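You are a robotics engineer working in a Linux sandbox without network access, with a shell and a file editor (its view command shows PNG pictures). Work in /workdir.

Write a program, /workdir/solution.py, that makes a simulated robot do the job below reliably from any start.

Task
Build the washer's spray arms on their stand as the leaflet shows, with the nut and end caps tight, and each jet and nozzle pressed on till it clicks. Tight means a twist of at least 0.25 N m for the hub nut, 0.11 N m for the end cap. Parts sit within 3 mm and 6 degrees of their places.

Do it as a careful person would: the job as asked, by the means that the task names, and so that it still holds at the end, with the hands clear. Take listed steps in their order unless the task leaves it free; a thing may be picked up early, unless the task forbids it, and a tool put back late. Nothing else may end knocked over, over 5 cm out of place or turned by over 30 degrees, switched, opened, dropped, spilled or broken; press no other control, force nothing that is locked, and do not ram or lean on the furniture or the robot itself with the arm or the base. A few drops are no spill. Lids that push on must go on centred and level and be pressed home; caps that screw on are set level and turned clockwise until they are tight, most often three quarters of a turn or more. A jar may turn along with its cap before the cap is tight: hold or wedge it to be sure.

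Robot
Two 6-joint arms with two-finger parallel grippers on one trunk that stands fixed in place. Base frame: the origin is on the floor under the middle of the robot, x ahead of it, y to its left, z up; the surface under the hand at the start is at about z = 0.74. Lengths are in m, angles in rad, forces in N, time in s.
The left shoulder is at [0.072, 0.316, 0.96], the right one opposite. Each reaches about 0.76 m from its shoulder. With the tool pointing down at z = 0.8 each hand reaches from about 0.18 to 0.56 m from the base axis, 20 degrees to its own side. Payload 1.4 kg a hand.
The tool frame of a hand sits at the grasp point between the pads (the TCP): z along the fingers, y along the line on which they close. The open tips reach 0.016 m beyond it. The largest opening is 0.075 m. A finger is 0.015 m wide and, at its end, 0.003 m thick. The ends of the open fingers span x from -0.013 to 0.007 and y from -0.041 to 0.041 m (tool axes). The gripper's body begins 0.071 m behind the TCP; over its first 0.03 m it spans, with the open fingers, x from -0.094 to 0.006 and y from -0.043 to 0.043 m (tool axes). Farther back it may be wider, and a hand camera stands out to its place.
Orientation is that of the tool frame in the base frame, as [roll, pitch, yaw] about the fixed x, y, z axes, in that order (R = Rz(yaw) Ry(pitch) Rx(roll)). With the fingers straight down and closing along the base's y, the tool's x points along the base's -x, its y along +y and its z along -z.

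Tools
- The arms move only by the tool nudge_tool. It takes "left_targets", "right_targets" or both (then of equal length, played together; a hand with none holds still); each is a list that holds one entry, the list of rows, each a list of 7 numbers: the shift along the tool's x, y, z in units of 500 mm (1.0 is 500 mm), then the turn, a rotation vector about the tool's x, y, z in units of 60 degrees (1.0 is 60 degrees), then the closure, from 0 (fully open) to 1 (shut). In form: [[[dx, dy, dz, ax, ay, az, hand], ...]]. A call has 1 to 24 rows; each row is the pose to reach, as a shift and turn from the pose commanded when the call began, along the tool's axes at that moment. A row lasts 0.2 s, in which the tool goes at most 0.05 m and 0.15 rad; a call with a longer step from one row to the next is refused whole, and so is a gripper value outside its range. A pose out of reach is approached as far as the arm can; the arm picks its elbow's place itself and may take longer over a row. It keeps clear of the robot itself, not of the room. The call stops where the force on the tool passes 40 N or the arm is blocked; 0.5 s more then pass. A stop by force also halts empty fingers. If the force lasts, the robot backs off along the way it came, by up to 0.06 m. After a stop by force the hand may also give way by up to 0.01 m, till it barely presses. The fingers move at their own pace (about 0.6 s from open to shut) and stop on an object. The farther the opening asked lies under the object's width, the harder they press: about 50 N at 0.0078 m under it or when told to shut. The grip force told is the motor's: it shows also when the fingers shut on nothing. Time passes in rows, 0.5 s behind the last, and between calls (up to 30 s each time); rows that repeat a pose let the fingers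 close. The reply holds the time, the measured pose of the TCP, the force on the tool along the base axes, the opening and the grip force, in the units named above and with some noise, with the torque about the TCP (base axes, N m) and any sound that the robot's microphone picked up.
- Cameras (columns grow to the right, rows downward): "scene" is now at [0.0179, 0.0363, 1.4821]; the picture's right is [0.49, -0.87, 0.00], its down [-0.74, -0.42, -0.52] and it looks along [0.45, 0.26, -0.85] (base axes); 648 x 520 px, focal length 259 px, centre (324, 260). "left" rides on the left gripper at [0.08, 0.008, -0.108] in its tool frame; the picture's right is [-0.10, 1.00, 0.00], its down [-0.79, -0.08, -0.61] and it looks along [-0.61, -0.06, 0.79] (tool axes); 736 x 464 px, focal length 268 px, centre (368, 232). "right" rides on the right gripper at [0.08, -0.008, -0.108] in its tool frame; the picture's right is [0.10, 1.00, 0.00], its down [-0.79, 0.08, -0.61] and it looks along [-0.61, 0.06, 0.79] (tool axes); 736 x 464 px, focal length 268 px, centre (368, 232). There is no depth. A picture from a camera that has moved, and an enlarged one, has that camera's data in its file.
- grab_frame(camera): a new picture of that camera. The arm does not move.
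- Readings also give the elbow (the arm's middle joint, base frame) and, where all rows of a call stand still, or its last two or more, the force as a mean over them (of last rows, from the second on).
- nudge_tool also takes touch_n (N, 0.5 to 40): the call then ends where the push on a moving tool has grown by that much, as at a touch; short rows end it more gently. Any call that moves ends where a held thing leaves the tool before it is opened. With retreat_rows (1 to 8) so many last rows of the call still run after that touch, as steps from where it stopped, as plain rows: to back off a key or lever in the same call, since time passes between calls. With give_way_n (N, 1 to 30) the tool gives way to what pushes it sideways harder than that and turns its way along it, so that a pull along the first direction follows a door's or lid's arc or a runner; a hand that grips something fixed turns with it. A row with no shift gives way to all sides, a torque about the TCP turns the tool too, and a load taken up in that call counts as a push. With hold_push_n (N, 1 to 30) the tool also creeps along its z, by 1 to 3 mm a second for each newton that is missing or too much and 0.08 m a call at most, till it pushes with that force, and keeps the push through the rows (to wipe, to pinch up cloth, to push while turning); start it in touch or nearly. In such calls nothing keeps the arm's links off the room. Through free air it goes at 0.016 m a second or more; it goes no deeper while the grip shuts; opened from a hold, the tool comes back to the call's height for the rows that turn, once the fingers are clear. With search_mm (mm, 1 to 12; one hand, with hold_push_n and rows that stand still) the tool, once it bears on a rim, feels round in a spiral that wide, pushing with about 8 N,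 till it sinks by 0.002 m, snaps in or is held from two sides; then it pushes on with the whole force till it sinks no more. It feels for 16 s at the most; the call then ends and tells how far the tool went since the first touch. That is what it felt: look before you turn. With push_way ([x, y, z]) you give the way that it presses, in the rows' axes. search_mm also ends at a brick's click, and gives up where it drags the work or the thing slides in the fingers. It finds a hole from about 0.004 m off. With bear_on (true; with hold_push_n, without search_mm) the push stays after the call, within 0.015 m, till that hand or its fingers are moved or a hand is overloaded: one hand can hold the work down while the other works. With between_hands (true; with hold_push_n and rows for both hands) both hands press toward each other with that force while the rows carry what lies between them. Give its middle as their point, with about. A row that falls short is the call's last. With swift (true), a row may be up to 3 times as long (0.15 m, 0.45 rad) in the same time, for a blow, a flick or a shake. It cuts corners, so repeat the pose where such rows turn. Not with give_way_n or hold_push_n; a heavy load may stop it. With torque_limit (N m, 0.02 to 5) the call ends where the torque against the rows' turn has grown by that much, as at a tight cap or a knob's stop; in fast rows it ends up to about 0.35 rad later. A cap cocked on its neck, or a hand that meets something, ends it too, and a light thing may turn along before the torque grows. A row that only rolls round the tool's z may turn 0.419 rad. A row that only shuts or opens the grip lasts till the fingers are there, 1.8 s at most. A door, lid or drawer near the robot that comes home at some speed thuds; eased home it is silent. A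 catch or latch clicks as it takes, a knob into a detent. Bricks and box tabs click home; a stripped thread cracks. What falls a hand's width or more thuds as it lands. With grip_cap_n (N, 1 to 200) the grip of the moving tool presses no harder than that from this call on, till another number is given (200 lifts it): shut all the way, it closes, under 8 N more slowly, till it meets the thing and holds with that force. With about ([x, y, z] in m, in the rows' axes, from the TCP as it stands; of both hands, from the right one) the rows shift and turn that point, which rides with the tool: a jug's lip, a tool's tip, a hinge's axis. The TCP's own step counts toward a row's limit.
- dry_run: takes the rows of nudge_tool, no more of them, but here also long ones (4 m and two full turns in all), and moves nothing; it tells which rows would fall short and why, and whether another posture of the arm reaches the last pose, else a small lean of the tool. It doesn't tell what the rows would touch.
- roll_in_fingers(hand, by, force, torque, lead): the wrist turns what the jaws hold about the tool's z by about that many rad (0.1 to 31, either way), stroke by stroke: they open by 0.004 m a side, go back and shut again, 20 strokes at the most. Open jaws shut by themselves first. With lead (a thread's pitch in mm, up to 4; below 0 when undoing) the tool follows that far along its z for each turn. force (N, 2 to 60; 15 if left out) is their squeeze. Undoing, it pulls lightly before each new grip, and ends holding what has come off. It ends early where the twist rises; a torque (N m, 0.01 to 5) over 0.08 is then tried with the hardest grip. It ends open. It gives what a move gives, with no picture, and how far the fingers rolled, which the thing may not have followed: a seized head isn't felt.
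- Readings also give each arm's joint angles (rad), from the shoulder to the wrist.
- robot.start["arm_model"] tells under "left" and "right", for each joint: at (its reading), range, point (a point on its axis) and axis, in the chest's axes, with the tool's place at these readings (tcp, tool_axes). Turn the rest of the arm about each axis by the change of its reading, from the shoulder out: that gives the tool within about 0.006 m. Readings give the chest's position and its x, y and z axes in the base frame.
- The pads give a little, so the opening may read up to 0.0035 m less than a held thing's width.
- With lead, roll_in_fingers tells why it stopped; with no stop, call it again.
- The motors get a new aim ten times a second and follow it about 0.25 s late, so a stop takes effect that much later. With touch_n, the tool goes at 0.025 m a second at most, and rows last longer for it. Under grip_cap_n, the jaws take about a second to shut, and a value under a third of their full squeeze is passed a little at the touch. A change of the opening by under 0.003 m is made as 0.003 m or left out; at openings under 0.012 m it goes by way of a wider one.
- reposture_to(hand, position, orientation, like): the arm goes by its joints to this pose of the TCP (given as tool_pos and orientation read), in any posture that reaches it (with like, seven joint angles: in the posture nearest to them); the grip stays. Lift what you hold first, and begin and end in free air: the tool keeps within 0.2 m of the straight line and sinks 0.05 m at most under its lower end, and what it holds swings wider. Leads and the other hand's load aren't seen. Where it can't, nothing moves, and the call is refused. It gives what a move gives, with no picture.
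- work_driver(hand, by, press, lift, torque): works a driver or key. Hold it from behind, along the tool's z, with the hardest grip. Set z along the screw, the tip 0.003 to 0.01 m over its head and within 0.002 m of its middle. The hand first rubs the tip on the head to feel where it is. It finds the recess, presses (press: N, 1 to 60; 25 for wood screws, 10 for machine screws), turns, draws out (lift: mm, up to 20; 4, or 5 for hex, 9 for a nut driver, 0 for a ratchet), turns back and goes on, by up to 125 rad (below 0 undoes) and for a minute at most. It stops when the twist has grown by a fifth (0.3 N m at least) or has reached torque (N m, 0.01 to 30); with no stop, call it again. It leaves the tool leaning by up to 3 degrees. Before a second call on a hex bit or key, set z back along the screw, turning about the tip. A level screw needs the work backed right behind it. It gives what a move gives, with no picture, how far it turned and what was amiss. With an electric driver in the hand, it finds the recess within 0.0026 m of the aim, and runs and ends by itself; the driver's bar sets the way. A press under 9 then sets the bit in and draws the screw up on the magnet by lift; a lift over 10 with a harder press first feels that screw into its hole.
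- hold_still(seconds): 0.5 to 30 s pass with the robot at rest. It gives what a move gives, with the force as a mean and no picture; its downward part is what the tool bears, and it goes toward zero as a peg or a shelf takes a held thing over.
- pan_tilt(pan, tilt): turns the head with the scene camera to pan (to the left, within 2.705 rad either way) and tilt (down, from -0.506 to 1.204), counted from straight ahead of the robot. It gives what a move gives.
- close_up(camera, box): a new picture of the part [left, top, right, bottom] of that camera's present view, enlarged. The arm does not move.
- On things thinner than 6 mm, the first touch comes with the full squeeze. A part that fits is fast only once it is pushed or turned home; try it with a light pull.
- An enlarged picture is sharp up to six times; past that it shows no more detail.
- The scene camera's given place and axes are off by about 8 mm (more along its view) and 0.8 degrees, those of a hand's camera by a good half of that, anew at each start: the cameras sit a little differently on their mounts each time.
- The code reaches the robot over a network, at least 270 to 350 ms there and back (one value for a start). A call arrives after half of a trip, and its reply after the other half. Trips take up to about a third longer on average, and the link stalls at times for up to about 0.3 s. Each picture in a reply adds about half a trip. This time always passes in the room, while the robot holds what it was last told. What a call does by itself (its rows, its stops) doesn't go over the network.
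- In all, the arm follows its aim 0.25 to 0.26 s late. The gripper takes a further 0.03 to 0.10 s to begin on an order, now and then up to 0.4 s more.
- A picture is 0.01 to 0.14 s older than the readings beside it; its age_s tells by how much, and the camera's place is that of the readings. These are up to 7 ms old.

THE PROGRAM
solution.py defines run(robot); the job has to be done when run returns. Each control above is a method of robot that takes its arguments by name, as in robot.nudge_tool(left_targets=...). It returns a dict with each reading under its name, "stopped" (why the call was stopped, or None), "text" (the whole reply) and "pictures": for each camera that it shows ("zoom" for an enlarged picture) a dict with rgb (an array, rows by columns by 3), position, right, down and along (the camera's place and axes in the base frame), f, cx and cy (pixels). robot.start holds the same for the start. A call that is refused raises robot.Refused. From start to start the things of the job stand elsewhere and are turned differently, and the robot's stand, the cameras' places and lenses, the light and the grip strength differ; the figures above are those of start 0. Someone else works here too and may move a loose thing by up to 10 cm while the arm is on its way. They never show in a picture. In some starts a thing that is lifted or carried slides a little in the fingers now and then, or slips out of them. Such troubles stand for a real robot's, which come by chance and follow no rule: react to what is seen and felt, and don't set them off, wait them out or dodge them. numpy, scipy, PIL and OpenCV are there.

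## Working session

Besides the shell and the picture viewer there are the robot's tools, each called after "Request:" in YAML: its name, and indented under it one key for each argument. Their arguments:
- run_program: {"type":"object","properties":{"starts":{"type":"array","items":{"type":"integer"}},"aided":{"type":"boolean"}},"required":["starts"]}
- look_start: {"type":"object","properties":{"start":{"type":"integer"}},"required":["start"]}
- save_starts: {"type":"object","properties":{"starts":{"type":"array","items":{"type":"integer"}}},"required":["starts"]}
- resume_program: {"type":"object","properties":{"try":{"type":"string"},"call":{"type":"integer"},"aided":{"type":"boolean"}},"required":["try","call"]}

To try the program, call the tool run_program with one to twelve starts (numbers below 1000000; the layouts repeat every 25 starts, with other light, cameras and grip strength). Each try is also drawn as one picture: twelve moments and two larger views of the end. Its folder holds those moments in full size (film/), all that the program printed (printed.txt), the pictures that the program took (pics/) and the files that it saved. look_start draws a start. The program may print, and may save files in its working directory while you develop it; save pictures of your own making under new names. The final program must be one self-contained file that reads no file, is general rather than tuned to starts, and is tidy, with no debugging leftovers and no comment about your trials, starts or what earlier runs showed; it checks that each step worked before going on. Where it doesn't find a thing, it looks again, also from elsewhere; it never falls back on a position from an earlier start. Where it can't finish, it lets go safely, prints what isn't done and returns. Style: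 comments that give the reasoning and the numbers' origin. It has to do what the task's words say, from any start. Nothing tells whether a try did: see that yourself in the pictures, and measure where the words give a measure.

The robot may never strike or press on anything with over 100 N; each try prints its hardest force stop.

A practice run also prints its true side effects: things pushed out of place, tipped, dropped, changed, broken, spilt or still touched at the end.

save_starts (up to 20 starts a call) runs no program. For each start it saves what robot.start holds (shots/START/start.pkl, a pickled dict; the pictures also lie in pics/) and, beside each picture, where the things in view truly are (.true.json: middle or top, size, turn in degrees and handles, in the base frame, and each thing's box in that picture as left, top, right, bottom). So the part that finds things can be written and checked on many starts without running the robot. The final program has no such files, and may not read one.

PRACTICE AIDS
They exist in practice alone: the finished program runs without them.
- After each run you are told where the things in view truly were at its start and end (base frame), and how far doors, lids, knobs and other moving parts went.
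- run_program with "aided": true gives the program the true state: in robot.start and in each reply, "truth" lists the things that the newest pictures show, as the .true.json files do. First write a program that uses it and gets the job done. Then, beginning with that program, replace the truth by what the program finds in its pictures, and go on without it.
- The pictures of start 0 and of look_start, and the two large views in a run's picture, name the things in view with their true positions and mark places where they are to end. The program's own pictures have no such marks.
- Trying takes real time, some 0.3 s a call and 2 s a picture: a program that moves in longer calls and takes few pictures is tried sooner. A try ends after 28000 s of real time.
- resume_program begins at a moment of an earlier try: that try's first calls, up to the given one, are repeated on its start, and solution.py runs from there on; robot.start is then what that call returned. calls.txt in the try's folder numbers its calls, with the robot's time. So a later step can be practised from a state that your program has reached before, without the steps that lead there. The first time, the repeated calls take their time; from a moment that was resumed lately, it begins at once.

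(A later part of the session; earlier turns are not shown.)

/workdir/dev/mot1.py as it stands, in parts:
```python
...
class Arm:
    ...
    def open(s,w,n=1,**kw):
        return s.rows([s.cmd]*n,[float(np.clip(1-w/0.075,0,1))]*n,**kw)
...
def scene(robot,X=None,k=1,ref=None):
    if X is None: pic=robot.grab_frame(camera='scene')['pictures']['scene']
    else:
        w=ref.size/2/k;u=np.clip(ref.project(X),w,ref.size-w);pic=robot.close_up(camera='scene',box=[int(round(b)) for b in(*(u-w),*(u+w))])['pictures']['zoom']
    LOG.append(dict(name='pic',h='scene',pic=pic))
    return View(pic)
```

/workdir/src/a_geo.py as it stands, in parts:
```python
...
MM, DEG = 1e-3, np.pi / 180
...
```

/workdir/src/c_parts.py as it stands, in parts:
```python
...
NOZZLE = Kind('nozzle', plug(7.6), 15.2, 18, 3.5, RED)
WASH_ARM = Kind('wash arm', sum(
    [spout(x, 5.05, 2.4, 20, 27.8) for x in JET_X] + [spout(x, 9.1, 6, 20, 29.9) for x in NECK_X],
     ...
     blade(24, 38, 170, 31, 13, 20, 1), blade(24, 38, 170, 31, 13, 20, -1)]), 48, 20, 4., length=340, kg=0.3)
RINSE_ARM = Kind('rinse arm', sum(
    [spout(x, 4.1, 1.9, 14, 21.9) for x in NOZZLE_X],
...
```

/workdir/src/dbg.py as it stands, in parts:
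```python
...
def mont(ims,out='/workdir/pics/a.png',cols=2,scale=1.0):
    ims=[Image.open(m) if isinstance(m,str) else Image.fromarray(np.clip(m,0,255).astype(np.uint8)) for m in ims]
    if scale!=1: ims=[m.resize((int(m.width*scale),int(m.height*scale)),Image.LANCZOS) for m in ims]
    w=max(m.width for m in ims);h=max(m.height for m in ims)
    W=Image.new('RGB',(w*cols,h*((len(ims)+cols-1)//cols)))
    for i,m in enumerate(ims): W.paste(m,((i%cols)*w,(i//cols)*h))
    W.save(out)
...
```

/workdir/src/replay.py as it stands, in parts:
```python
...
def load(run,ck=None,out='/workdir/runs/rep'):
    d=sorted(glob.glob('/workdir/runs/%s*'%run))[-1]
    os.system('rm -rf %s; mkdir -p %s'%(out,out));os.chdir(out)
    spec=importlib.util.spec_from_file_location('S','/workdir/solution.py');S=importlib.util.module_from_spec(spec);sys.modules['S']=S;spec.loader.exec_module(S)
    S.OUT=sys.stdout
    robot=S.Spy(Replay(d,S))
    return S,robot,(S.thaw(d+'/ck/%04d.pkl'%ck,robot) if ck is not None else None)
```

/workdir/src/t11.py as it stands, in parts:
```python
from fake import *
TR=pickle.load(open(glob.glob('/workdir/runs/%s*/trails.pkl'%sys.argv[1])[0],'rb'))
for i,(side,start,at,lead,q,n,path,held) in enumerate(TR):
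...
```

View /workdir/pics/a.png

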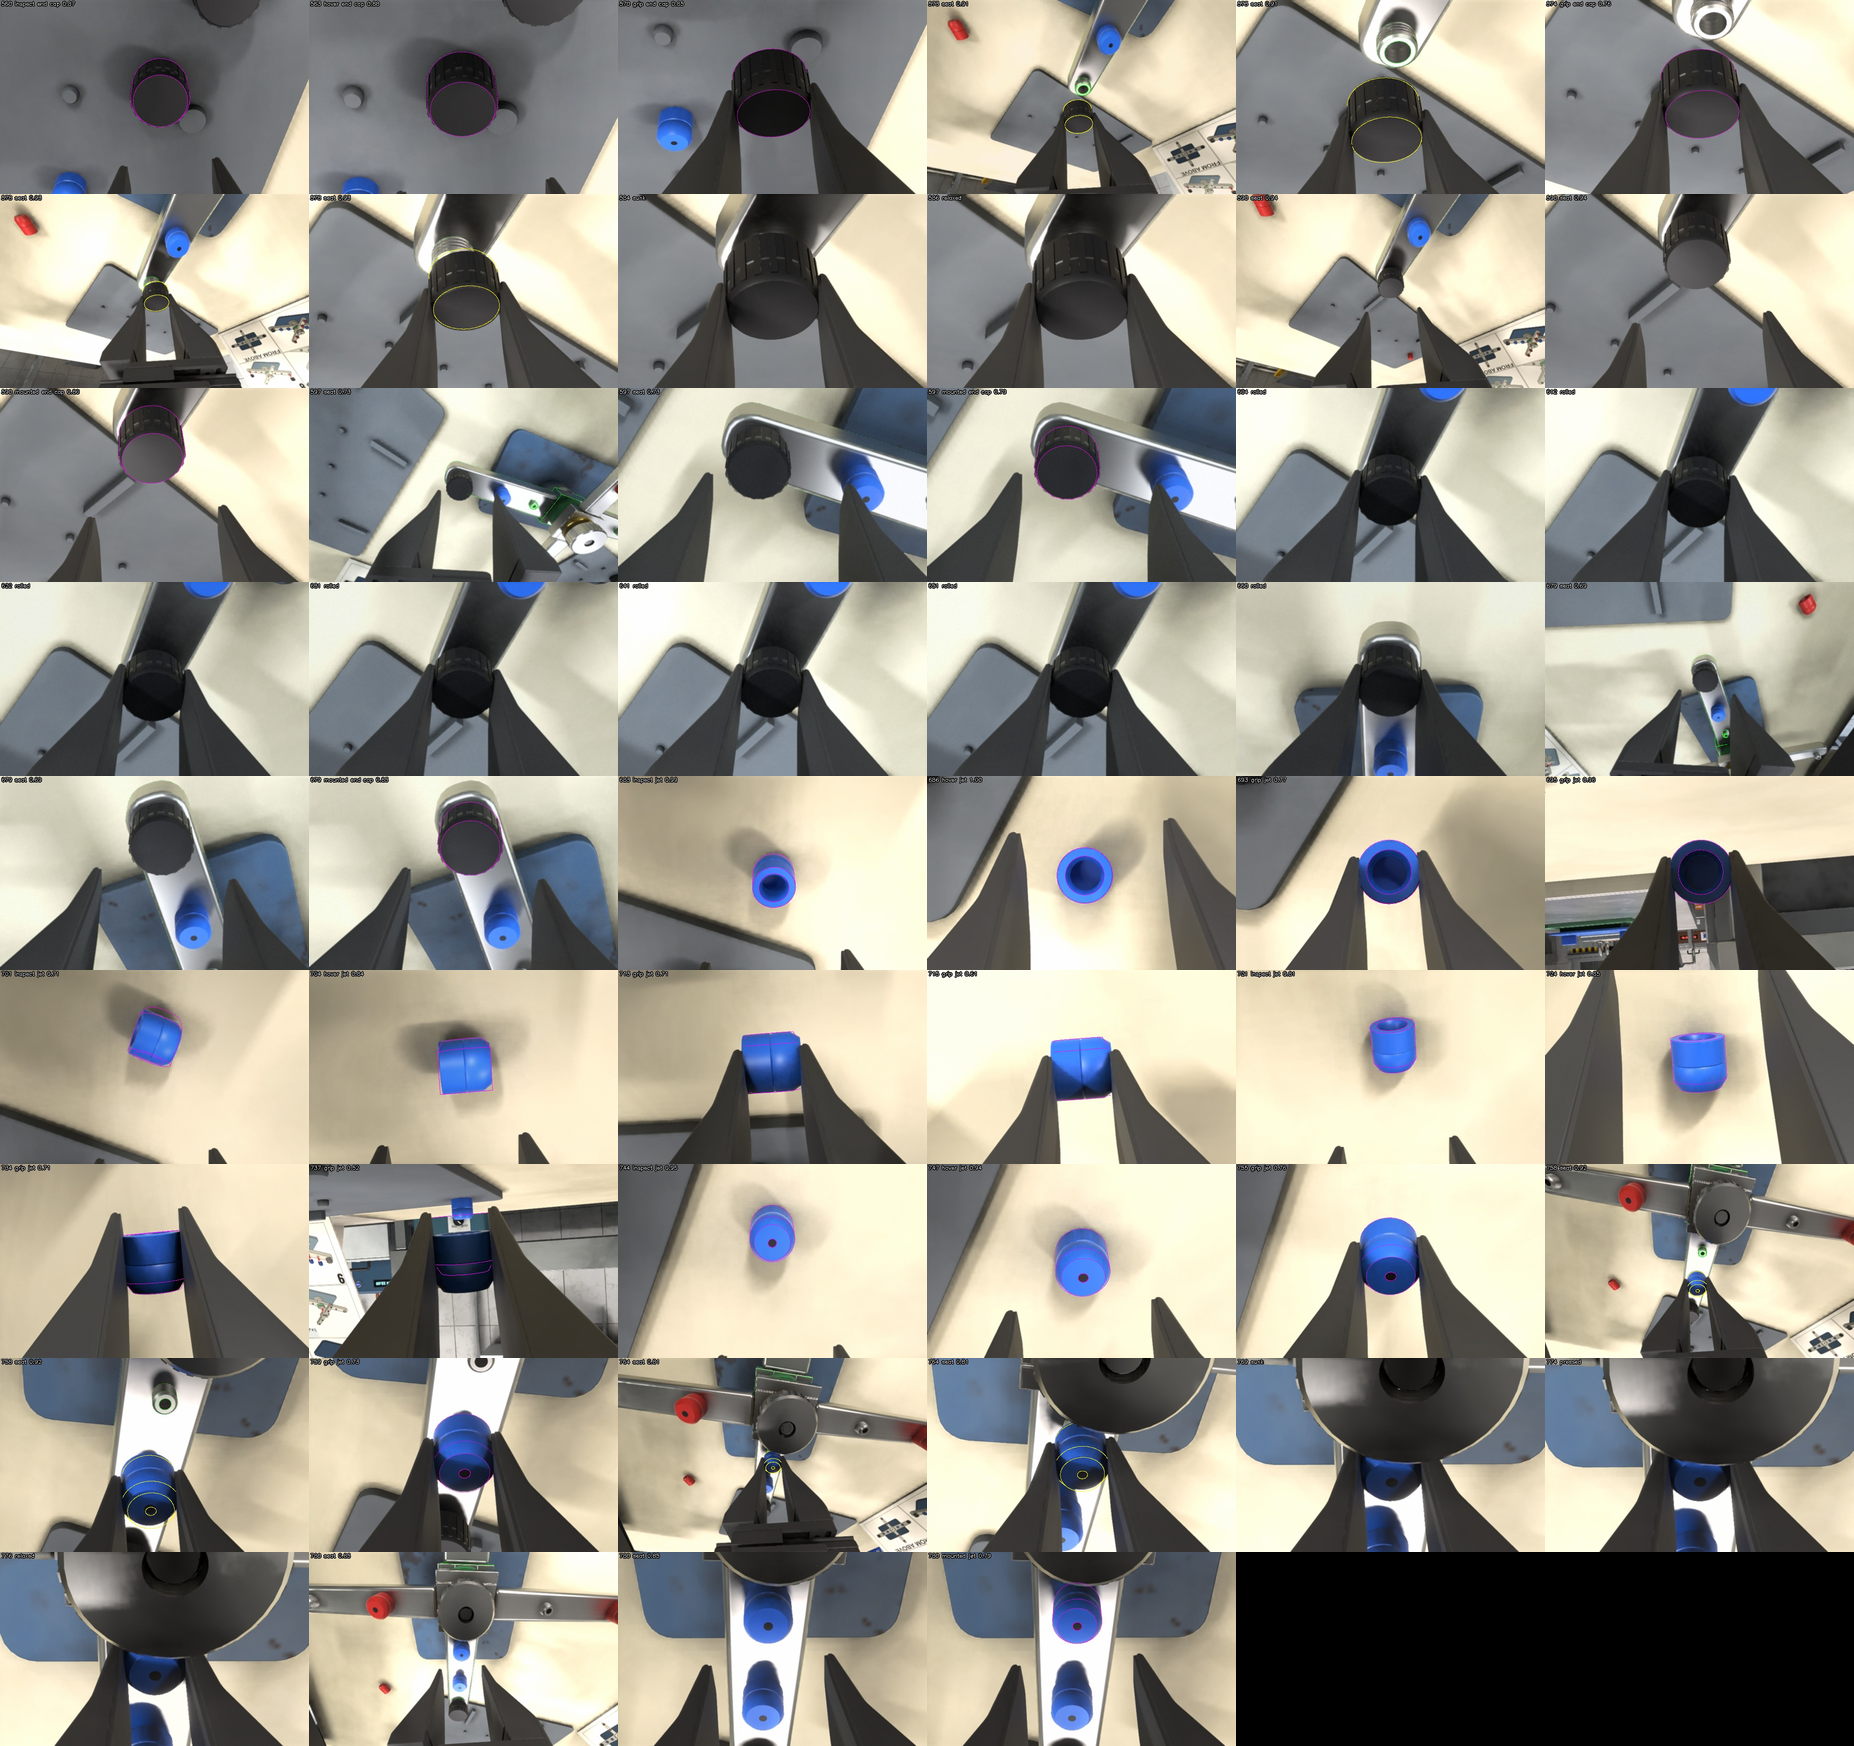

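```bash
cd /workdir/src; python - <<'E'
import pickle,numpy as np
from d_arm import *
np.set_printoptions(precision=1,suppress=True,linewidth=220)
L=pickle.load(open('/workdir/runs/023_start1/log.pkl','rb'))
T=pickle.load(open('/workdir/runs/023_start1/trails.pkl','rb'))
for t in T[-62:-22]:
    side,start,at,lead,q=t[:5]
    print(t[5],'start',start/DEG,'move',(at-start)/DEG,'lead',lead/DEG,'over',(q-at)/DEG)
for n,name,kw,r in L:
    if 720<=n<=734 and name=='nudge_tool':
        print(n,name,len(kw.get('left_targets',[[]])[0]),np.array(r.get('left_tool_pos'))*1e3,np.round(np.array(r.get('left_joint angles',[0]))*57.3,1),r.get('left_force'),np.array(r.get('left_torque'))*10)
E
```

```text
26 start [ 36.2  39.8  84.8  58.5  -0.2 -84.1] move [-11.9   1.5  -2.2   1.6   1.  166. ] lead [-0.3 -1.9  0.5 -1.1  1.8  0.8] over [ 0.5 -0.3  0.7 -0.9 -0.1 -0.5]
25 start [24.8 41.  83.3 59.2  1.2 82.6] move [  11.4   -0.7    1.1   -0.4   -1.1 -166.7] lead [ 0.3 -1.5  0.5 -1.1 -1.  -0.8] over [-0.1  0.   1.  -0.7 -0.6  0.5]
3 start [ 36.2  40.3  85.3  58.1  -0.5 -83.5] move [ 0.  -0.7  0.   0.   0.   0. ] lead [ 0.3 -1.6 -0.4 -0.4 -0.4 -1.4] over [-0.  -0.1  0.1 -0.1  0.  -0.2]
2 start [ 36.2  39.6  85.5  58.   -0.5 -83.8] move [ 0.   0.   0.   0.   0.6 -2.1] lead [ 0.4 -1.5 -0.6 -0.3  1.  -0.9] over [-0.  -0.  -0.  -0.  -0.5  0.2]
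4 start [ 35.4  45.9  74.6  63.2   0.3 -46.1] move [ 0.  -2.4 -5.4  7.8  0.   0. ] lead [-0.1 -1.9 -0.8  1.1 -0.   0.5] over [ 0.  -0.3  0.8 -0.3 -0.1 -0. ]
26 start [ 35.4  43.1  70.   70.7   0.2 -46.1] move [-104.2  -71.8    4.5   -2.    -0.2   46.2] lead [-0.3 -0.8  0.5 -1.1 -1.   0.8] over [-0.6 -0.9  1.4 -1.3 -0.6 -0.3]
17 start [ 69.2 -29.2  74.5  68.8   0.7   0.4] move [-43.9  50.9  39.2 -30.6  -3.    3.6] lead [-0.2  1.   0.7 -1.4 -0.8  0.7] over [-0.3 -0.5  1.8 -0.6  0.7 -0.5]
19 start [ 25.   21.2 115.5  37.6  -1.7   3.6] move [ 26.2   9.1   4.8   2.6  32.2 -67.2] lead [ 0.2  1.   0.7  1.3  0.7 -0.8] over [-0.6 -0.1  1.5 -1.2  0.3 -0.7]
5 start [ 50.6  30.3 121.8  39.   30.8 -64.4] move [ 1.   8.9 -0.8 -8.2 -0.7  1.3] lead [ 0.9  1.  -0.8 -1.3 -0.8  0.7] over [ 0.2  0.1  0.8 -0.8  0.5 -0.3]
2 start [ 51.8  39.3 121.8  30.   30.6 -63.4] move [ 0.   0.   0.   0.  -1.  -5.9] lead [ 0.6  1.  -1.6 -0.5 -1.3 -0.7] over [ 0.   0.   0.  -0.7 -0.  -0.6]
2 start [ 51.9  39.3 121.8  29.3  29.6 -69.9] move [0.  0.  0.  0.  0.7 3.6] lead [ 0.6  1.  -1.6  0.2  0.7  0.7] over [-0.  -0.   0.  -0.1  0.1 -0.8]
3 start [ 51.9  39.2 121.9  29.2  30.4 -67.1] move [0.  0.8 0.  0.  0.  0. ] lead [ 0.6  1.  -1.7  0.3  0.6  1.5] over [ 0.  -0.  -0.   0.1  0.   0.3]
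4 start [ 51.9  40.1 121.7  29.4  30.6 -66.7] move [-0.1 -7.5 -0.2  7.6  0.  -0.2] lead [-0.2 -1.2 -1.5  1.3  0.4 -0.7] over [-0.4  0.6  0.2 -1.1  0.1 -0.6]
22 start [ 51.3  33.1 121.8  35.7  30.7 -67.7] move [-46.6 -17.4  18.7 -19.3 -82.4 -10.6] lead [-0.2  0.9  0.7 -1.2 -0.8 -0.7] over [-1.   0.3 -0.3  2.5  0.8 -2.6]
4 start [  3.7  16.  140.1  18.9 -51.  -80.9] move [  1.3   7.1   1.9 -11.5  -0.7   2.7] lead [ 0.8  0.9  1.  -1.3 -1.5  0.7] over [-0.9  0.2  0.1  2.9  0.1 -2.5]
4 start [  4.1  23.4 142.1  10.4 -51.6 -80.8] move [0.  1.6 0.  0.  0.  0. ] lead [ 1.7  0.6  0.9 -4.2 -1.5  3.3] over [ 0.  -0.3  0.5 -1.2 -0.1  0.2]
4 start [  4.2  24.8 142.6   9.4 -51.8 -80.4] move [ 0.  -9.4 -1.5 10.8  0.   0. ] lead [ 1.6 -1.1 -1.   1.4 -1.4  2.9] over [ 0.2  0.3 -0.2  1.6  0.   0.6]
18 start [  4.4  15.7 140.9  21.9 -51.7 -79.8] move [ 23.9   4.5 -25.1  15.8  49.6  83.9] lead [ 0.2  0.9  0.7 -1.3  0.7  0.7] over [-0.6 -0.1  1.3 -0.5  0.4 -0.7]
8 start [ 27.8  20.2 117.   37.2  -1.7   3.4] move [-2.5 -6.5  9.2 -4.5  2.5 25.9] lead [-0.2 -1.1  0.7 -1.3  0.7  0.8] over [-0.2  0.3  0.7 -0.4  0.6 -0.7]
5 start [ 25.   13.9 126.8  32.4   1.3  28.6] move [  0.4   8.1   3.  -11.6  -0.8   0.7] lead [ 0.2  0.9  0.6 -1.2 -0.8  1.5] over [-0.2 -0.2  1.1 -0.4  0.4 -0.1]
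2 start [ 25.2  21.8 130.8  20.5   1.   29.2] move [ 0.7  0.  -1.6  0.   0.   0.3] lead [ 0.5  1.1 -1.  -0.9 -1.2  1.6] over [-0.3  0.   1.4 -0.1 -0.   0.1]
2 start [ 25.5  21.8 130.7  20.3   1.   29.6] move [ 0.3  0.  -1.3  0.   0.   0. ] lead [ 0.8  1.1 -2.4 -0.7 -1.2  1.5] over [-0.2 -0.  -0.3 -0.3 -0.   0.2]
2 start [ 25.6  21.8 129.1  20.1   0.9  29.8] move [ 0.2  0.   0.5  0.   0.  -0.4] lead [ 1.   1.1  0.6 -0.5 -1.2 -0.6] over [-0.2  0.1  1.2 -0.1 -0.  -0.9]
2 start [ 25.6  21.9 130.7  19.9   0.9  28.4] move [ 0.2  0.  -1.   0.   0.   1.1] lead [ 1.2  1.  -1.  -0.3 -1.2  0.8] over [ 0.  -0.   1.   0.  -0.  -0.8]
3 start [ 25.8  21.9 130.7  20.    0.9  28.6] move [0.  0.9 0.  0.  0.  0. ] lead [ 1.2  1.1 -2.  -0.4 -1.2  1.6] over [ 0.1  0.  -0.2 -0.   0.1 -0. ]
4 start [ 25.8  22.8 130.5  19.9   0.9  28.5] move [ 0.  -6.8 -2.8  9.5  0.   0. ] lead [ 1.2 -1.2 -1.   1.3 -1.1  1.7] over [ 0.4 -0.4  1.3 -0.5  0.1  0.6]
12 start [ 26.2  15.5 129.2  28.9   0.9  29. ] move [ -2.5  23.  -24.7  16.3 -26.4  42. ] lead [-0.2  1.  -1.   1.3 -0.8  0.8] over [-0.2 -0.4  1.2 -0.3  0.9 -0.6]
3 start [ 23.4  38.  105.8  44.8 -24.6  70.4] move [ 0.9  4.  -0.4 -4.2 -1.   0.9] lead [ 0.2  1.1  0.6 -1.2 -1.7  1.3] over [-0.5 -0.4  1.1 -0.   0.  -0.1]
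4 start [ 23.7  41.7 106.4  40.6 -25.6  71.3] move [0.  1.4 0.  0.  0.  0. ] lead [ 0.8  1.4 -0.5 -1.2 -1.8  1.4] over [ 0.1  0.1 -0.  -0.  -0.1  0. ]
4 start [ 23.8  43.3 106.4  40.5 -25.7  71.3] move [-0.1 -5.9 -1.1  7.   0.   0. ] lead [-0.2 -1.3 -1.   1.3 -1.6  1.3] over [-0.3  0.   1.  -0.6  0.1  0. ]
18 start [ 23.4  37.3 106.4  46.8 -25.7  71.3] move [ 19.7  -6.3  -7.5  -3.4  23.3 -67.1] lead [ 0.2 -1.3 -1.  -1.2  0.7 -0.6] over [-0.3  0.3  1.7 -0.4  0.2 -0.3]
10 start [ 42.8  31.3 100.5  43.   -2.    3.9] move [  0.   23.4 -26.8  36.2  -0.5  -0.1] lead [ 0.5  1.2 -1.1  1.4 -0.8 -0.6] over [ 0.1 -0.5  1.9 -1.   0.2 -0.4]
6 start [42.9 54.2 75.5 78.3 -2.3  3.3] move [  0.   12.8 -14.4   1.   -0.4   0.5] lead [ 0.5  1.3 -1.1  2.3 -1.1  0.8] over [ 0.1 -0.6  2.8 -0.6  0.3  0.2]
2 start [43.  66.5 63.9 78.7 -2.4  4.1] move [ 0.   0.  -3.4  0.   0.   0.8] lead [ 0.4  1.9 -1.1  2.9 -1.4  0.8] over [-0.1 -0.1  3.  -0.1 -0.2 -0.2]
2 start [42.9 66.4 63.5 78.6 -2.5  4.6] move [ 0.   0.  -2.9  0.   0.  -0.5] lead [ 0.4  1.9 -1.2  3.  -1.2 -0.6] over [ 0.   0.   2.8  0.   0.  -0.2]
2 start [42.9 66.5 63.4 78.7 -2.5  3.9] move [ 0.   0.  -2.8  0.   0.   0.4] lead [ 0.4  1.9 -1.2  3.  -1.3  0.8] over [-0.  -0.1  2.8  0.1 -0.  -0.2]
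2 start [42.9 66.4 63.3 78.7 -2.6  4.1] move [ 0.   0.  -2.8  0.   0.   0. ] lead [ 0.4  2.  -1.2  2.9 -1.2  1. ] over [0.1 0.1 2.3 0.3 0.1 0.1]
4 start [42.9 66.4 62.7 79.  -2.5  4.2] move [0.  1.2 0.  0.  0.  0. ] lead [ 0.4  1.9 -3.4  2.6 -1.3  0.9] over [ 0.  -0.3 -0.  -0.  -0.   0.1]
2 start [43.  67.3 62.7 79.  -2.5  4.4] move [0.  0.3 0.  0.  0.  0. ] lead [ 0.4  2.2 -3.4  2.6 -1.3  0.8] over [-0.1  0.3 -0.1  0.  -0.   0.2]
4 start [43.  67.9 62.6 79.1 -2.5  4.5] move [-0.1 -9.8  9.6  0.   0.   0. ] lead [-0.2 -1.5  0.6  2.5 -1.2  0.6] over [-0.1 -0.   1.9 -0.1  0.1  0.1]
720 nudge_tool 20 [316.3 549.4 823.8] [-42.8  31.3   0.  100.6  43.   92.1  -3.9] [-1.1, -0.2, -3.8] [-0.2  1.4 -0.4]
722 nudge_tool 1 [316.8 549.7 824.2] [-42.8  31.2   0.  100.5  43.   92.1  -3.8] [0.5, -1.3, -3.0] [-0.2  1.3 -0.8]
723 nudge_tool 12 [280.4 517.3 812.7] [-42.9  54.3   0.   75.4  78.4  92.3  -3.3] [-7.0, -7.2, 1.4] [ 0.8 -1.3 -0.7]
725 nudge_tool 7 [296.4 533.8 764. ] [-43.   66.4   0.   64.   78.7  92.4  -4. ] [-5.9, -5.6, 1.3] [ 0.1 -1.4  0.9]
726 nudge_tool 3 [298.3 536.3 764.6] [-42.9  66.4   0.   63.4  78.6  92.5  -4.6] [-7.3, -7.4, 2.0] [ 1.2 -1.4  0.6]
727 nudge_tool 3 [298.7 536.  764.6] [-42.9  66.4   0.   63.4  78.7  92.5  -3.9] [-8.3, -7.4, 2.2] [ 0.1 -1.8 -0.4]
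728 nudge_tool 3 [299.1 536.4 765.4] [-42.9  66.4   0.   63.2  78.8  92.5  -4.1] [-7.4, -7.0, 2.2] [ 0.8 -1.3  0.7]
729 nudge_tool 3 [300.1 537.7 766.5] [-42.9  66.4   0.   62.7  79.1  92.5  -4.2] [-7.8, -6.8, 2.0] [ 1.1 -1.1  0.8]
730 nudge_tool 5 [297.9 536.1 761.7] [-43.   67.3   0.   62.7  79.1  92.5  -4.3] [-4.9, -6.0, 3.1] [ 0.2 -0.5  0.8]
731 nudge_tool 3 [296.8 534.9 758.9] [-42.9  67.8   0.   62.7  79.1  92.5  -4.5] [-7.3, -6.4, 1.7] [ 0.9 -1.1  0.9]
732 nudge_tool 1 [296.7 535.2 758.9] [-43.   67.8   0.   62.6  79.1  92.5  -4.5] [-3.7, -4.5, 2.2] [ 0.1 -0.8  0.6]
733 nudge_tool 6 [276.4 514.1 797. ] [-42.6  58.2   0.   74.   79.1  92.5  -4.5] [5.3, 4.8, -3.3] [ 0.6 -1.4  0.6]
```

```bash
cd /workdir/src; cat > t12.py <<'E'
import pickle,glob,numpy as np,sys
from d_arm import *
import matplotlib;matplotlib.use('Agg');import matplotlib.pyplot as plt
fig,ax=plt.subplots(6,2,figsize=(18,14));n=0;marks=[]
for r in sys.argv[1:]:
    f=glob.glob('/workdir/runs/%s*/trails.pkl'%r)
    if not f: continue
    marks.append((n,r))
    for t in pickle.load(open(f[0],'rb')):
        n+=1
        if len(t)>7 and t[7] in('wash arm','rinse arm'): continue
        side,start,at,lead,q=t[:5]
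        for j in range(6):
            if abs(at[j]-start[j])>3*DEG and lead[j]!=0:
                ax[j,(1-side)//2].plot(n,(at[j]+lead[j]-q[j])/DEG,'r.' if lead[j]>0 else 'b.')
for a in ax.ravel():
    a.grid();a.set_ylim(-4,4)
    for m,r in marks: a.axvline(m,c='k',lw=.5);a.text(m,3.3,r)
plt.tight_layout();plt.savefig('/workdir/pics/a.png',dpi=90)
E
python t12.py 009 011 012 013 014 015 016 017 019 021 022 023
```

```text
Traceback (most recent call last):
  File "/workdir/src/t12.py", line 3, in <module>
    import matplotlib;matplotlib.use('Agg');import matplotlib.pyplot as plt
    ^^^^^^^^^^^^^^^^^
ModuleNotFoundError: No module named 'matplotlib'
```

View /workdir/pics/a.png

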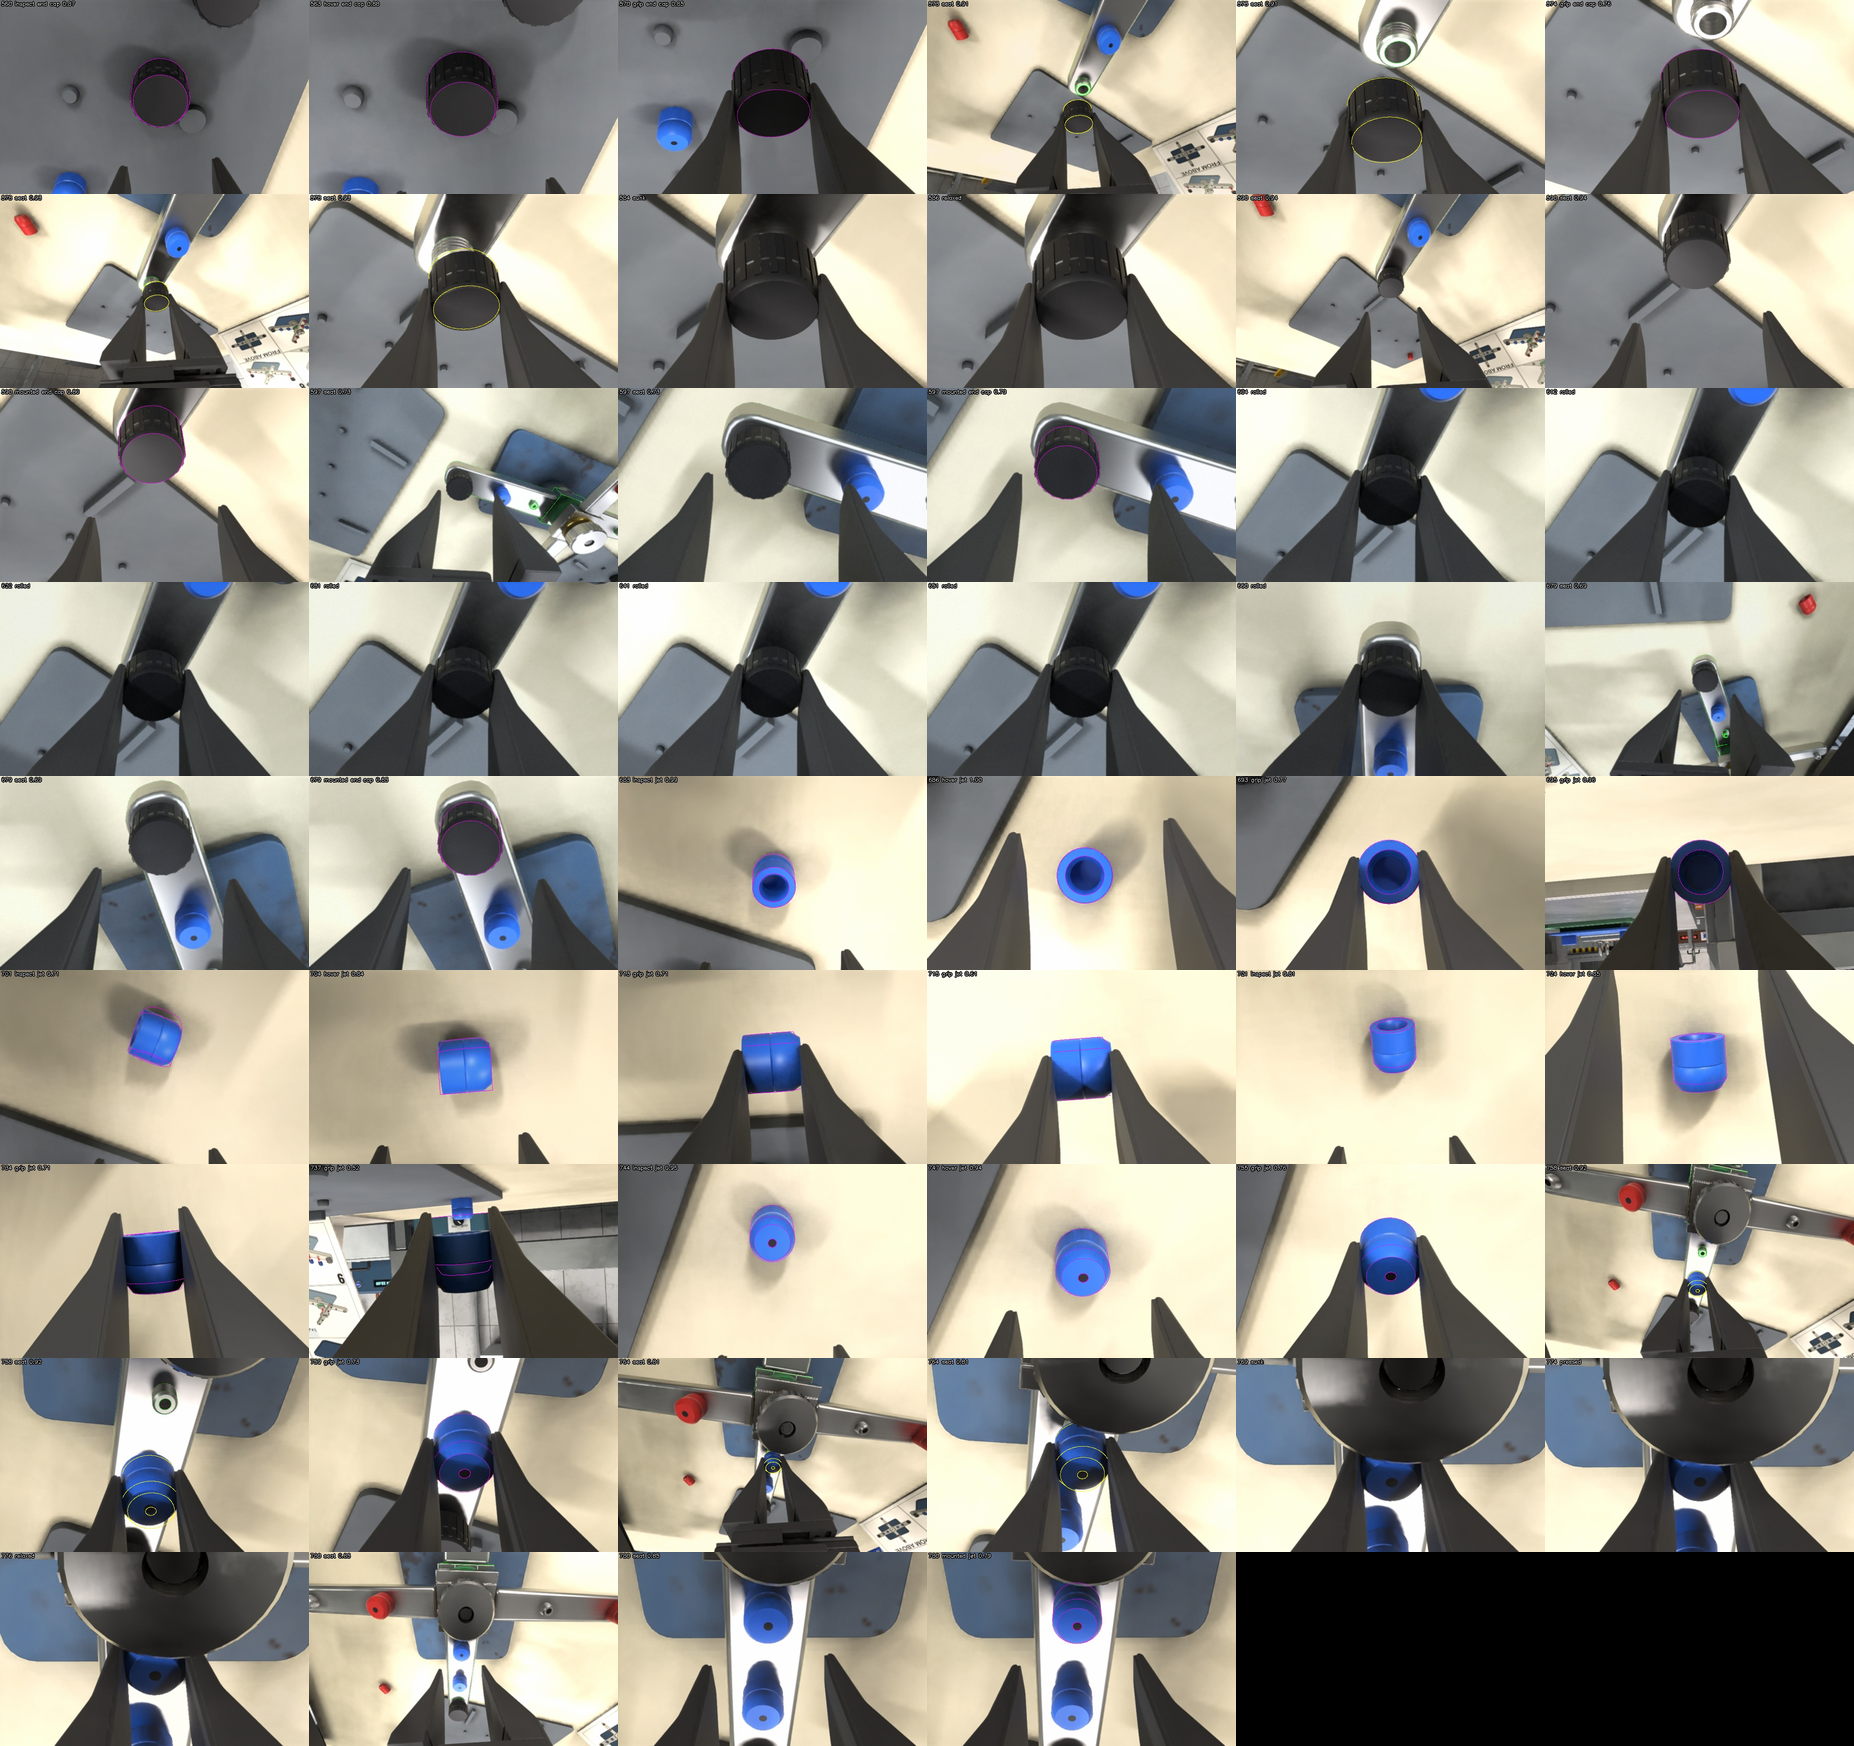

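```bash
cd /workdir/src; cat > t12.py <<'E'
import pickle,glob,numpy as np,sys
from d_arm import *
for J in (1,2,3):
  for S in (1,-1):
    print('joint',J,'side',S)
    for r in sys.argv[1:]:
        f=glob.glob('/workdir/runs/%s*/trails.pkl'%r)
        if not f: continue
        P,N=[],[]
        for t in pickle.load(open(f[0],'rb')):
            if len(t)>7 and t[7] in('wash arm','rinse arm'): continue
            side,start,at,lead,q=t[:5];j=J
            if side==S and abs(at[j]-start[j])>3*DEG and lead[j]!=0: (P if lead[j]>0 else N).append((at[j]+lead[j]-q[j])/DEG)
        if P or N: print('  ',r,'+',' '.join('%.1f'%x for x in P[:14]),'| -',' '.join('%.1f'%x for x in N[:14]))
E
python t12.py 009 011 012 015 017 019 021 022 023; grep -h "stopped\|\[.*\]" ../runs/02[123]*/out.txt | grep "^   \[" | head; python - <<'E'
import pickle
L=pickle.load(open('/workdir/runs/023_start1/log.pkl','rb'))
print(L[-8][3]['text'])
E
```

```text
joint 1 side 1
   009 + 0.9 1.5 1.0 0.9 1.5 | - -0.3 -2.3 -1.0 -1.2 -0.5 -1.3 -0.6 -2.6 -1.9
   011 + 1.8 1.8 1.5 1.1 1.5 1.1 0.9 1.3 | - -1.4 -2.0 -1.4 -1.5 -0.3
   012 + 1.4 1.7 0.6 | - -0.4 -1.9 -1.6 -0.0
   015 + 0.5 | - 
   017 + 1.3 1.4 1.1 | - -2.0 -1.7 -2.0
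   019 + 1.6 1.4 1.0 1.4 1.6 0.7 | - -2.0 -1.7 0.1 -2.1
   021 + 2.3 1.5 0.7 1.0 1.5 | - 0.1 -2.0 -1.8 -1.8 -1.8
   022 +  | - -0.3
   023 + 0.6 1.2 2.1 1.5 1.1 1.0 0.6 0.6 1.0 1.1 1.4 1.4 1.7 1.9 | - -1.5 -1.5 -0.1 -1.7 -1.4 -1.4 -0.8 -1.3 -1.6 -1.5 -1.5 -1.9 -1.3
joint 1 side -1
   009 + 1.7 1.2 1.5 0.6 1.3 1.0 1.4 | - -1.3 -1.1 -0.1
   011 + 0.6 2.2 1.8 1.2 1.6 | - -3.0 -1.9 -1.7 -1.7 -1.7
   012 + 0.6 2.2 1.0 1.4 1.1 0.8 1.0 1.7 1.1 | - -2.0 -1.1 -0.2 -2.0
   015 + 1.3 1.3 1.1 1.6 | - -2.1 -2.0 -1.7 -1.5 -1.6 -0.4
   019 + 1.2 | - 0.0
   021 + 2.3 1.7 1.9 1.2 2.0 0.9 1.8 | - -1.9 -1.8 -1.9 -1.7 -1.6 -1.4 0.5
   022 + 1.8 1.9 2.1 1.9 1.9 1.6 | - -1.9 -2.2 -1.6 -1.6 -1.8
   023 + 2.1 | - -0.4 -2.2 0.0
joint 2 side 1
   009 + 1.1 0.9 0.8 0.8 -0.3 2.7 | - -0.7 -2.1 -0.9 -0.6 -0.3 -0.9 -0.7
   011 + 0.9 1.2 1.2 1.0 0.9 1.3 0.9 1.5 | - -1.8 -1.5 -1.6 -1.6 -1.7 -0.5 -1.3 -0.2
   012 + 0.9 0.7 0.9 1.1 | - -0.1 -1.1 -1.1 -1.0
   017 + 1.3 1.5 1.1 1.4 0.7 1.5 0.8 1.6 0.8 1.6 1.0 1.2 1.4 1.5 | - -1.3
   019 + 1.2 0.8 0.7 0.6 1.0 0.8 | - -2.0 -0.5
   021 + 0.5 0.9 0.6 0.9 0.9 | - -0.8 -1.5 -1.0 -1.7 -1.4
   022 +  | - -0.7
   023 + 0.9 0.8 -0.3 1.0 0.7 -1.1 -0.8 1.0 -0.6 -0.0 -1.2 -0.7 -0.4 2.5 | - -0.3 -2.2 -2.7 -3.0 -3.9 -4.1 -3.3 -0.4
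joint 2 side -1
   009 + 1.1 0.9 1.2 | - -1.4 -1.3 -1.2 -1.2 -1.5 0.2 -0.5
   011 + 0.4 0.3 1.0 0.9 0.6 | - 0.0
   012 + 0.2 0.5 0.5 0.6 1.3 1.4 1.4 1.5 2.1 | - 0.3 -0.1 -0.7 -0.4 -0.4
   015 + 1.0 1.1 0.9 1.2 1.1 0.8 0.6 0.8 0.7 1.2 | - -0.8 -1.0 -1.5
   019 + 0.6 | - -2.2
   021 + -0.3 -0.3 -0.0 | - -3.4 -2.5 -2.2 -1.8
   022 + -0.7 -0.2 -1.4 -0.3 -0.3 | - -2.0 -2.3 -2.1 -1.0
   023 + -1.0 0.4 -0.9 | - -0.5 -3.3 -1.5
joint 3 side 1
   009 + 1.8 1.4 1.0 1.2 1.0 | - -1.7 -1.8 -1.3 -1.6 -1.9 -2.0 -1.0 8.8
   011 + 1.7 1.5 1.6 1.9 1.5 1.1 | - -1.5 -0.9 -1.8 -1.7 -1.9 -1.5 -1.9
   012 + 1.2 1.2 1.5 1.6 | - -1.6 -1.4 -1.4 -1.9
   015 +  | - -1.4
   017 + 1.3 1.2 | - -1.7 -1.6 -1.8 -1.3 -1.7
   019 + 1.4 1.7 1.8 1.8 | - -1.0 -1.7 -1.3 -1.1 -1.3 -1.2 -1.5 -1.1
   021 + 1.1 1.8 1.4 2.1 1.4 | - -0.9 -1.4 -1.1 -2.0 -1.7 -1.2 -1.0 -1.4
   022 + 1.2 1.9 | - 
   023 + 1.1 0.9 2.4 -0.3 1.7 1.7 2.0 2.4 3.5 2.2 1.9 1.2 | - -1.3 -1.2 -1.4 -1.2 -1.7 -0.8 -0.5 -3.8 -4.2 -0.8 -0.9 -0.9 -1.2 -0.8
joint 3 side -1
   009 + 1.3 1.1 1.4 1.4 0.7 | - -0.8 -1.6 -1.5 -1.3 -2.0 0.1
   011 + 0.0 1.4 1.4 | - -1.9 -2.1 -1.4 -0.5 -0.4 -1.4 -1.3 -1.4
   012 + 1.5 0.8 1.0 0.8 1.0 0.7 | - -1.6 -2.4 -0.9 -1.6 -1.1 -1.0 -1.4 -1.5 -0.9 -1.2 -1.5 -1.7 -3.4
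   015 + 0.8 1.0 1.3 1.2 1.2 1.2 | - -1.2 -1.2 -1.2 -1.3 -1.3 -1.2 -1.2 -1.2 -1.6
   019 + 1.0 | - -0.6
   021 + 2.2 2.0 1.6 1.8 1.8 1.3 | - 0.2 -0.3 -0.1 -1.3 -2.4 -1.3 -0.3 -1.4 -0.9
   022 + 1.6 1.9 1.9 1.5 0.9 | - 0.5 -0.5 -2.3 -0.4 0.1 -1.1 -2.4 -1.3 -1.2
   023 + 0.7 1.9 1.4 | - -0.3 -1.1
   [404 nudge_tool 815s] {} ['heard: snap']
   [480 nudge_tool 963s] {} ['heard: snap']
   [517 nudge_tool 1019s] {} ['heard: thud']
   [549 nudge_tool 1067s] {} ['heard: snap']
   [658 nudge_tool 1300s] {'torque_limit': 0.25} ['stopped in row 5 (right hand): the torque grew by the amount asked; the commanded pose is now the measured one']
   [773 nudge_tool 1494s] {} ['heard: snap']
time_s: 1493.9
left_tool_pos: [0.3766, -0.0013, 0.8325]
left_orientation: [3.14, 0.075, 1.892]
left_force: [-4.9, 6.5, 16.2]
left_mean force: [-5.13, 6.89, 17.04]
left_torque: [-0.13, -0.17, 0.02]
left_grip_width: 0.0177
left_finger_force: 51.9
left_joint angles: [0.792, 0.833, 0.0, 1.227, 1.014, 1.538, -0.456]
left_elbow: [0.2109, 0.1471, 1.1379]
right_tool_pos: [0.1409, -0.5117, 1.2691]
right_orientation: [3.112, 1.166, 1.911]
right_force: [1.5, 0.1, 1.0]
right_mean force: [1.02, 0.56, 0.05]
right_torque: [-0.02, 0.05, -0.06]
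right_grip_width: 0.0478
right_finger_force: 0.0
right_joint angles: [-1.223, -0.515, 0.0, 1.311, 1.18, 1.55, 0.003]
right_elbow: [0.0221, -0.196, 1.1902]
left joints allow a turn about the tool's z of: [1.571, -2.618]
chest position: [-0.0002, 0.0001, 0.9599]
chest axes: [[1.0, 0.0, 0.0002], [0.0, 1.0, 0.0], [-0.0002, 0.0, 1.0]]
head pan, tilt: [0.059, 0.946]
heard: snap
```

```bash
cd /workdir/src; ls ../shots/3 ../shots/3/pics; python - <<'E'
from dbg import *
mont([glob.glob('/workdir/shots/%d/pics/*scene.png'%n)[0] for n in range(20)],cols=5,scale=.6)
import pickle
for n in range(20):
    s=pickle.load(open('/workdir/shots/%d/start.pkl'%n,'rb'));p=s['pictures']['scene']
    print(n,s.get('head pan, tilt'),np.round(p['position'],3),round(p['f']),s['left_tool_pos'],s['right_tool_pos'],s['chest position'])
E
```

```text
../shots/3:
pics
start.pkl

../shots/3/pics:
000_left.json
000_left.png
000_left.true.json
000_right.json
000_right.png
000_right.true.json
000_scene.json
000_scene.png
000_scene.true.json
0 [0.517, 1.025] [0.018 0.036 1.482] 259 [0.1854, 0.5223, 1.0212] [0.3991, -0.3057, 0.884] [0.0002, -0.0, 0.9603]
1 [0.059, 0.946] [0.033 0.005 1.488] 277 [0.303, 0.1531, 1.0239] [0.2677, -0.4545, 1.0202] [-0.0, 0.0001, 0.9599]
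2 [0.239, 1.127] [0.018 0.016 1.475] 250 [0.2403, 0.49, 1.0192] [0.2786, -0.4303, 1.0183] [-0.0, 0.0, 0.96]
3 [0.255, 1.045] [0.024 0.018 1.481] 306 [0.2622, 0.468, 1.0205] [0.2645, -0.4575, 1.0191] [0.0001, -0.0, 0.96]
4 [0.234, 0.878] [0.035 0.019 1.494] 292 [0.2402, 0.4792, 1.0214] [0.3984, -0.3018, 0.8834] [-0.0, 0.0, 0.9598]
5 [0.199, 1.005] [0.028 0.015 1.484] 260 [0.2771, 0.1929, 1.0232] [0.284, -0.4327, 1.0195] [-0.0001, 0.0001, 0.9601]
6 [0.869, 0.97] [0.004 0.059 1.486] 325 [0.068, 0.5708, 1.0152] [0.3992, -0.3011, 0.8843] [-0.0, 0.0001, 0.9601]
7 [-0.281, 1.045] [ 0.023 -0.02   1.481] 323 [0.3082, 0.306, 1.0169] [0.173, -0.5271, 1.0187] [0.0001, 0.0001, 0.9599]
8 [-0.209, 0.998] [ 0.028 -0.016  1.484] 337 [0.3089, 0.3005, 1.019] [0.2891, -0.1754, 1.023] [-0.0, -0.0002, 0.96]
9 [0.284, 1.014] [0.025 0.021 1.483] 296 [0.2804, 0.1857, 1.0231] [0.3987, -0.3013, 0.8838] [-0.0001, -0.0, 0.96]
10 [0.239, 1.131] [0.018 0.016 1.475] 258 [0.2124, 0.5118, 1.0236] [0.3985, -0.2964, 0.8839] [0.0, 0.0, 0.96]
11 [0.33, 0.89] [0.032 0.027 1.493] 246 [0.2521, 0.4764, 1.0216] [0.2752, -0.4459, 1.0196] [-0.0001, -0.0001, 0.96]
12 [-0.255, 0.984] [ 0.028 -0.019  1.485] 258 [0.3056, 0.301, 1.0176] [0.3073, -0.3725, 1.0228] [-0.0001, -0.0001, 0.9602]
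13 [-0.229, 1.119] [ 0.019 -0.015  1.476] 250 [0.3089, 0.2975, 1.0203] [0.1659, -0.5275, 1.0215] [0.0001, -0.0001, 0.96]
14 [0.199, 0.859] [0.037 0.017 1.495] 328 [0.3013, 0.155, 1.0236] [0.3939, -0.3023, 0.8882] [-0.0002, -0.0001, 0.9601]
15 [0.173, 1.101] [0.021 0.012 1.477] 301 [0.2344, 0.4984, 1.0207] [0.3987, -0.3006, 0.8832] [0.0, 0.0001, 0.9601]
16 [0.119, 0.99] [0.03  0.009 1.485] 327 [0.2813, 0.1858, 1.0235] [0.2647, -0.071, 1.0236] [-0.0002, -0.0, 0.9601]
17 [0.024, 0.991] [0.03  0.002 1.485] 275 [0.2904, 0.1605, 1.0239] [0.2906, -0.422, 1.0191] [-0.0002, 0.0, 0.96]
18 [0.241, 0.895] [0.034 0.02  1.492] 281 [0.2613, 0.0841, 1.0248] [0.264, -0.4582, 1.02] [-0.0001, -0.0, 0.9599]
19 [0.058, 0.881] [0.037 0.005 1.493] 301 [0.2354, 0.4859, 1.0224] [0.3997, -0.2995, 0.8836] [-0.0, 0.0, 0.9599]
```

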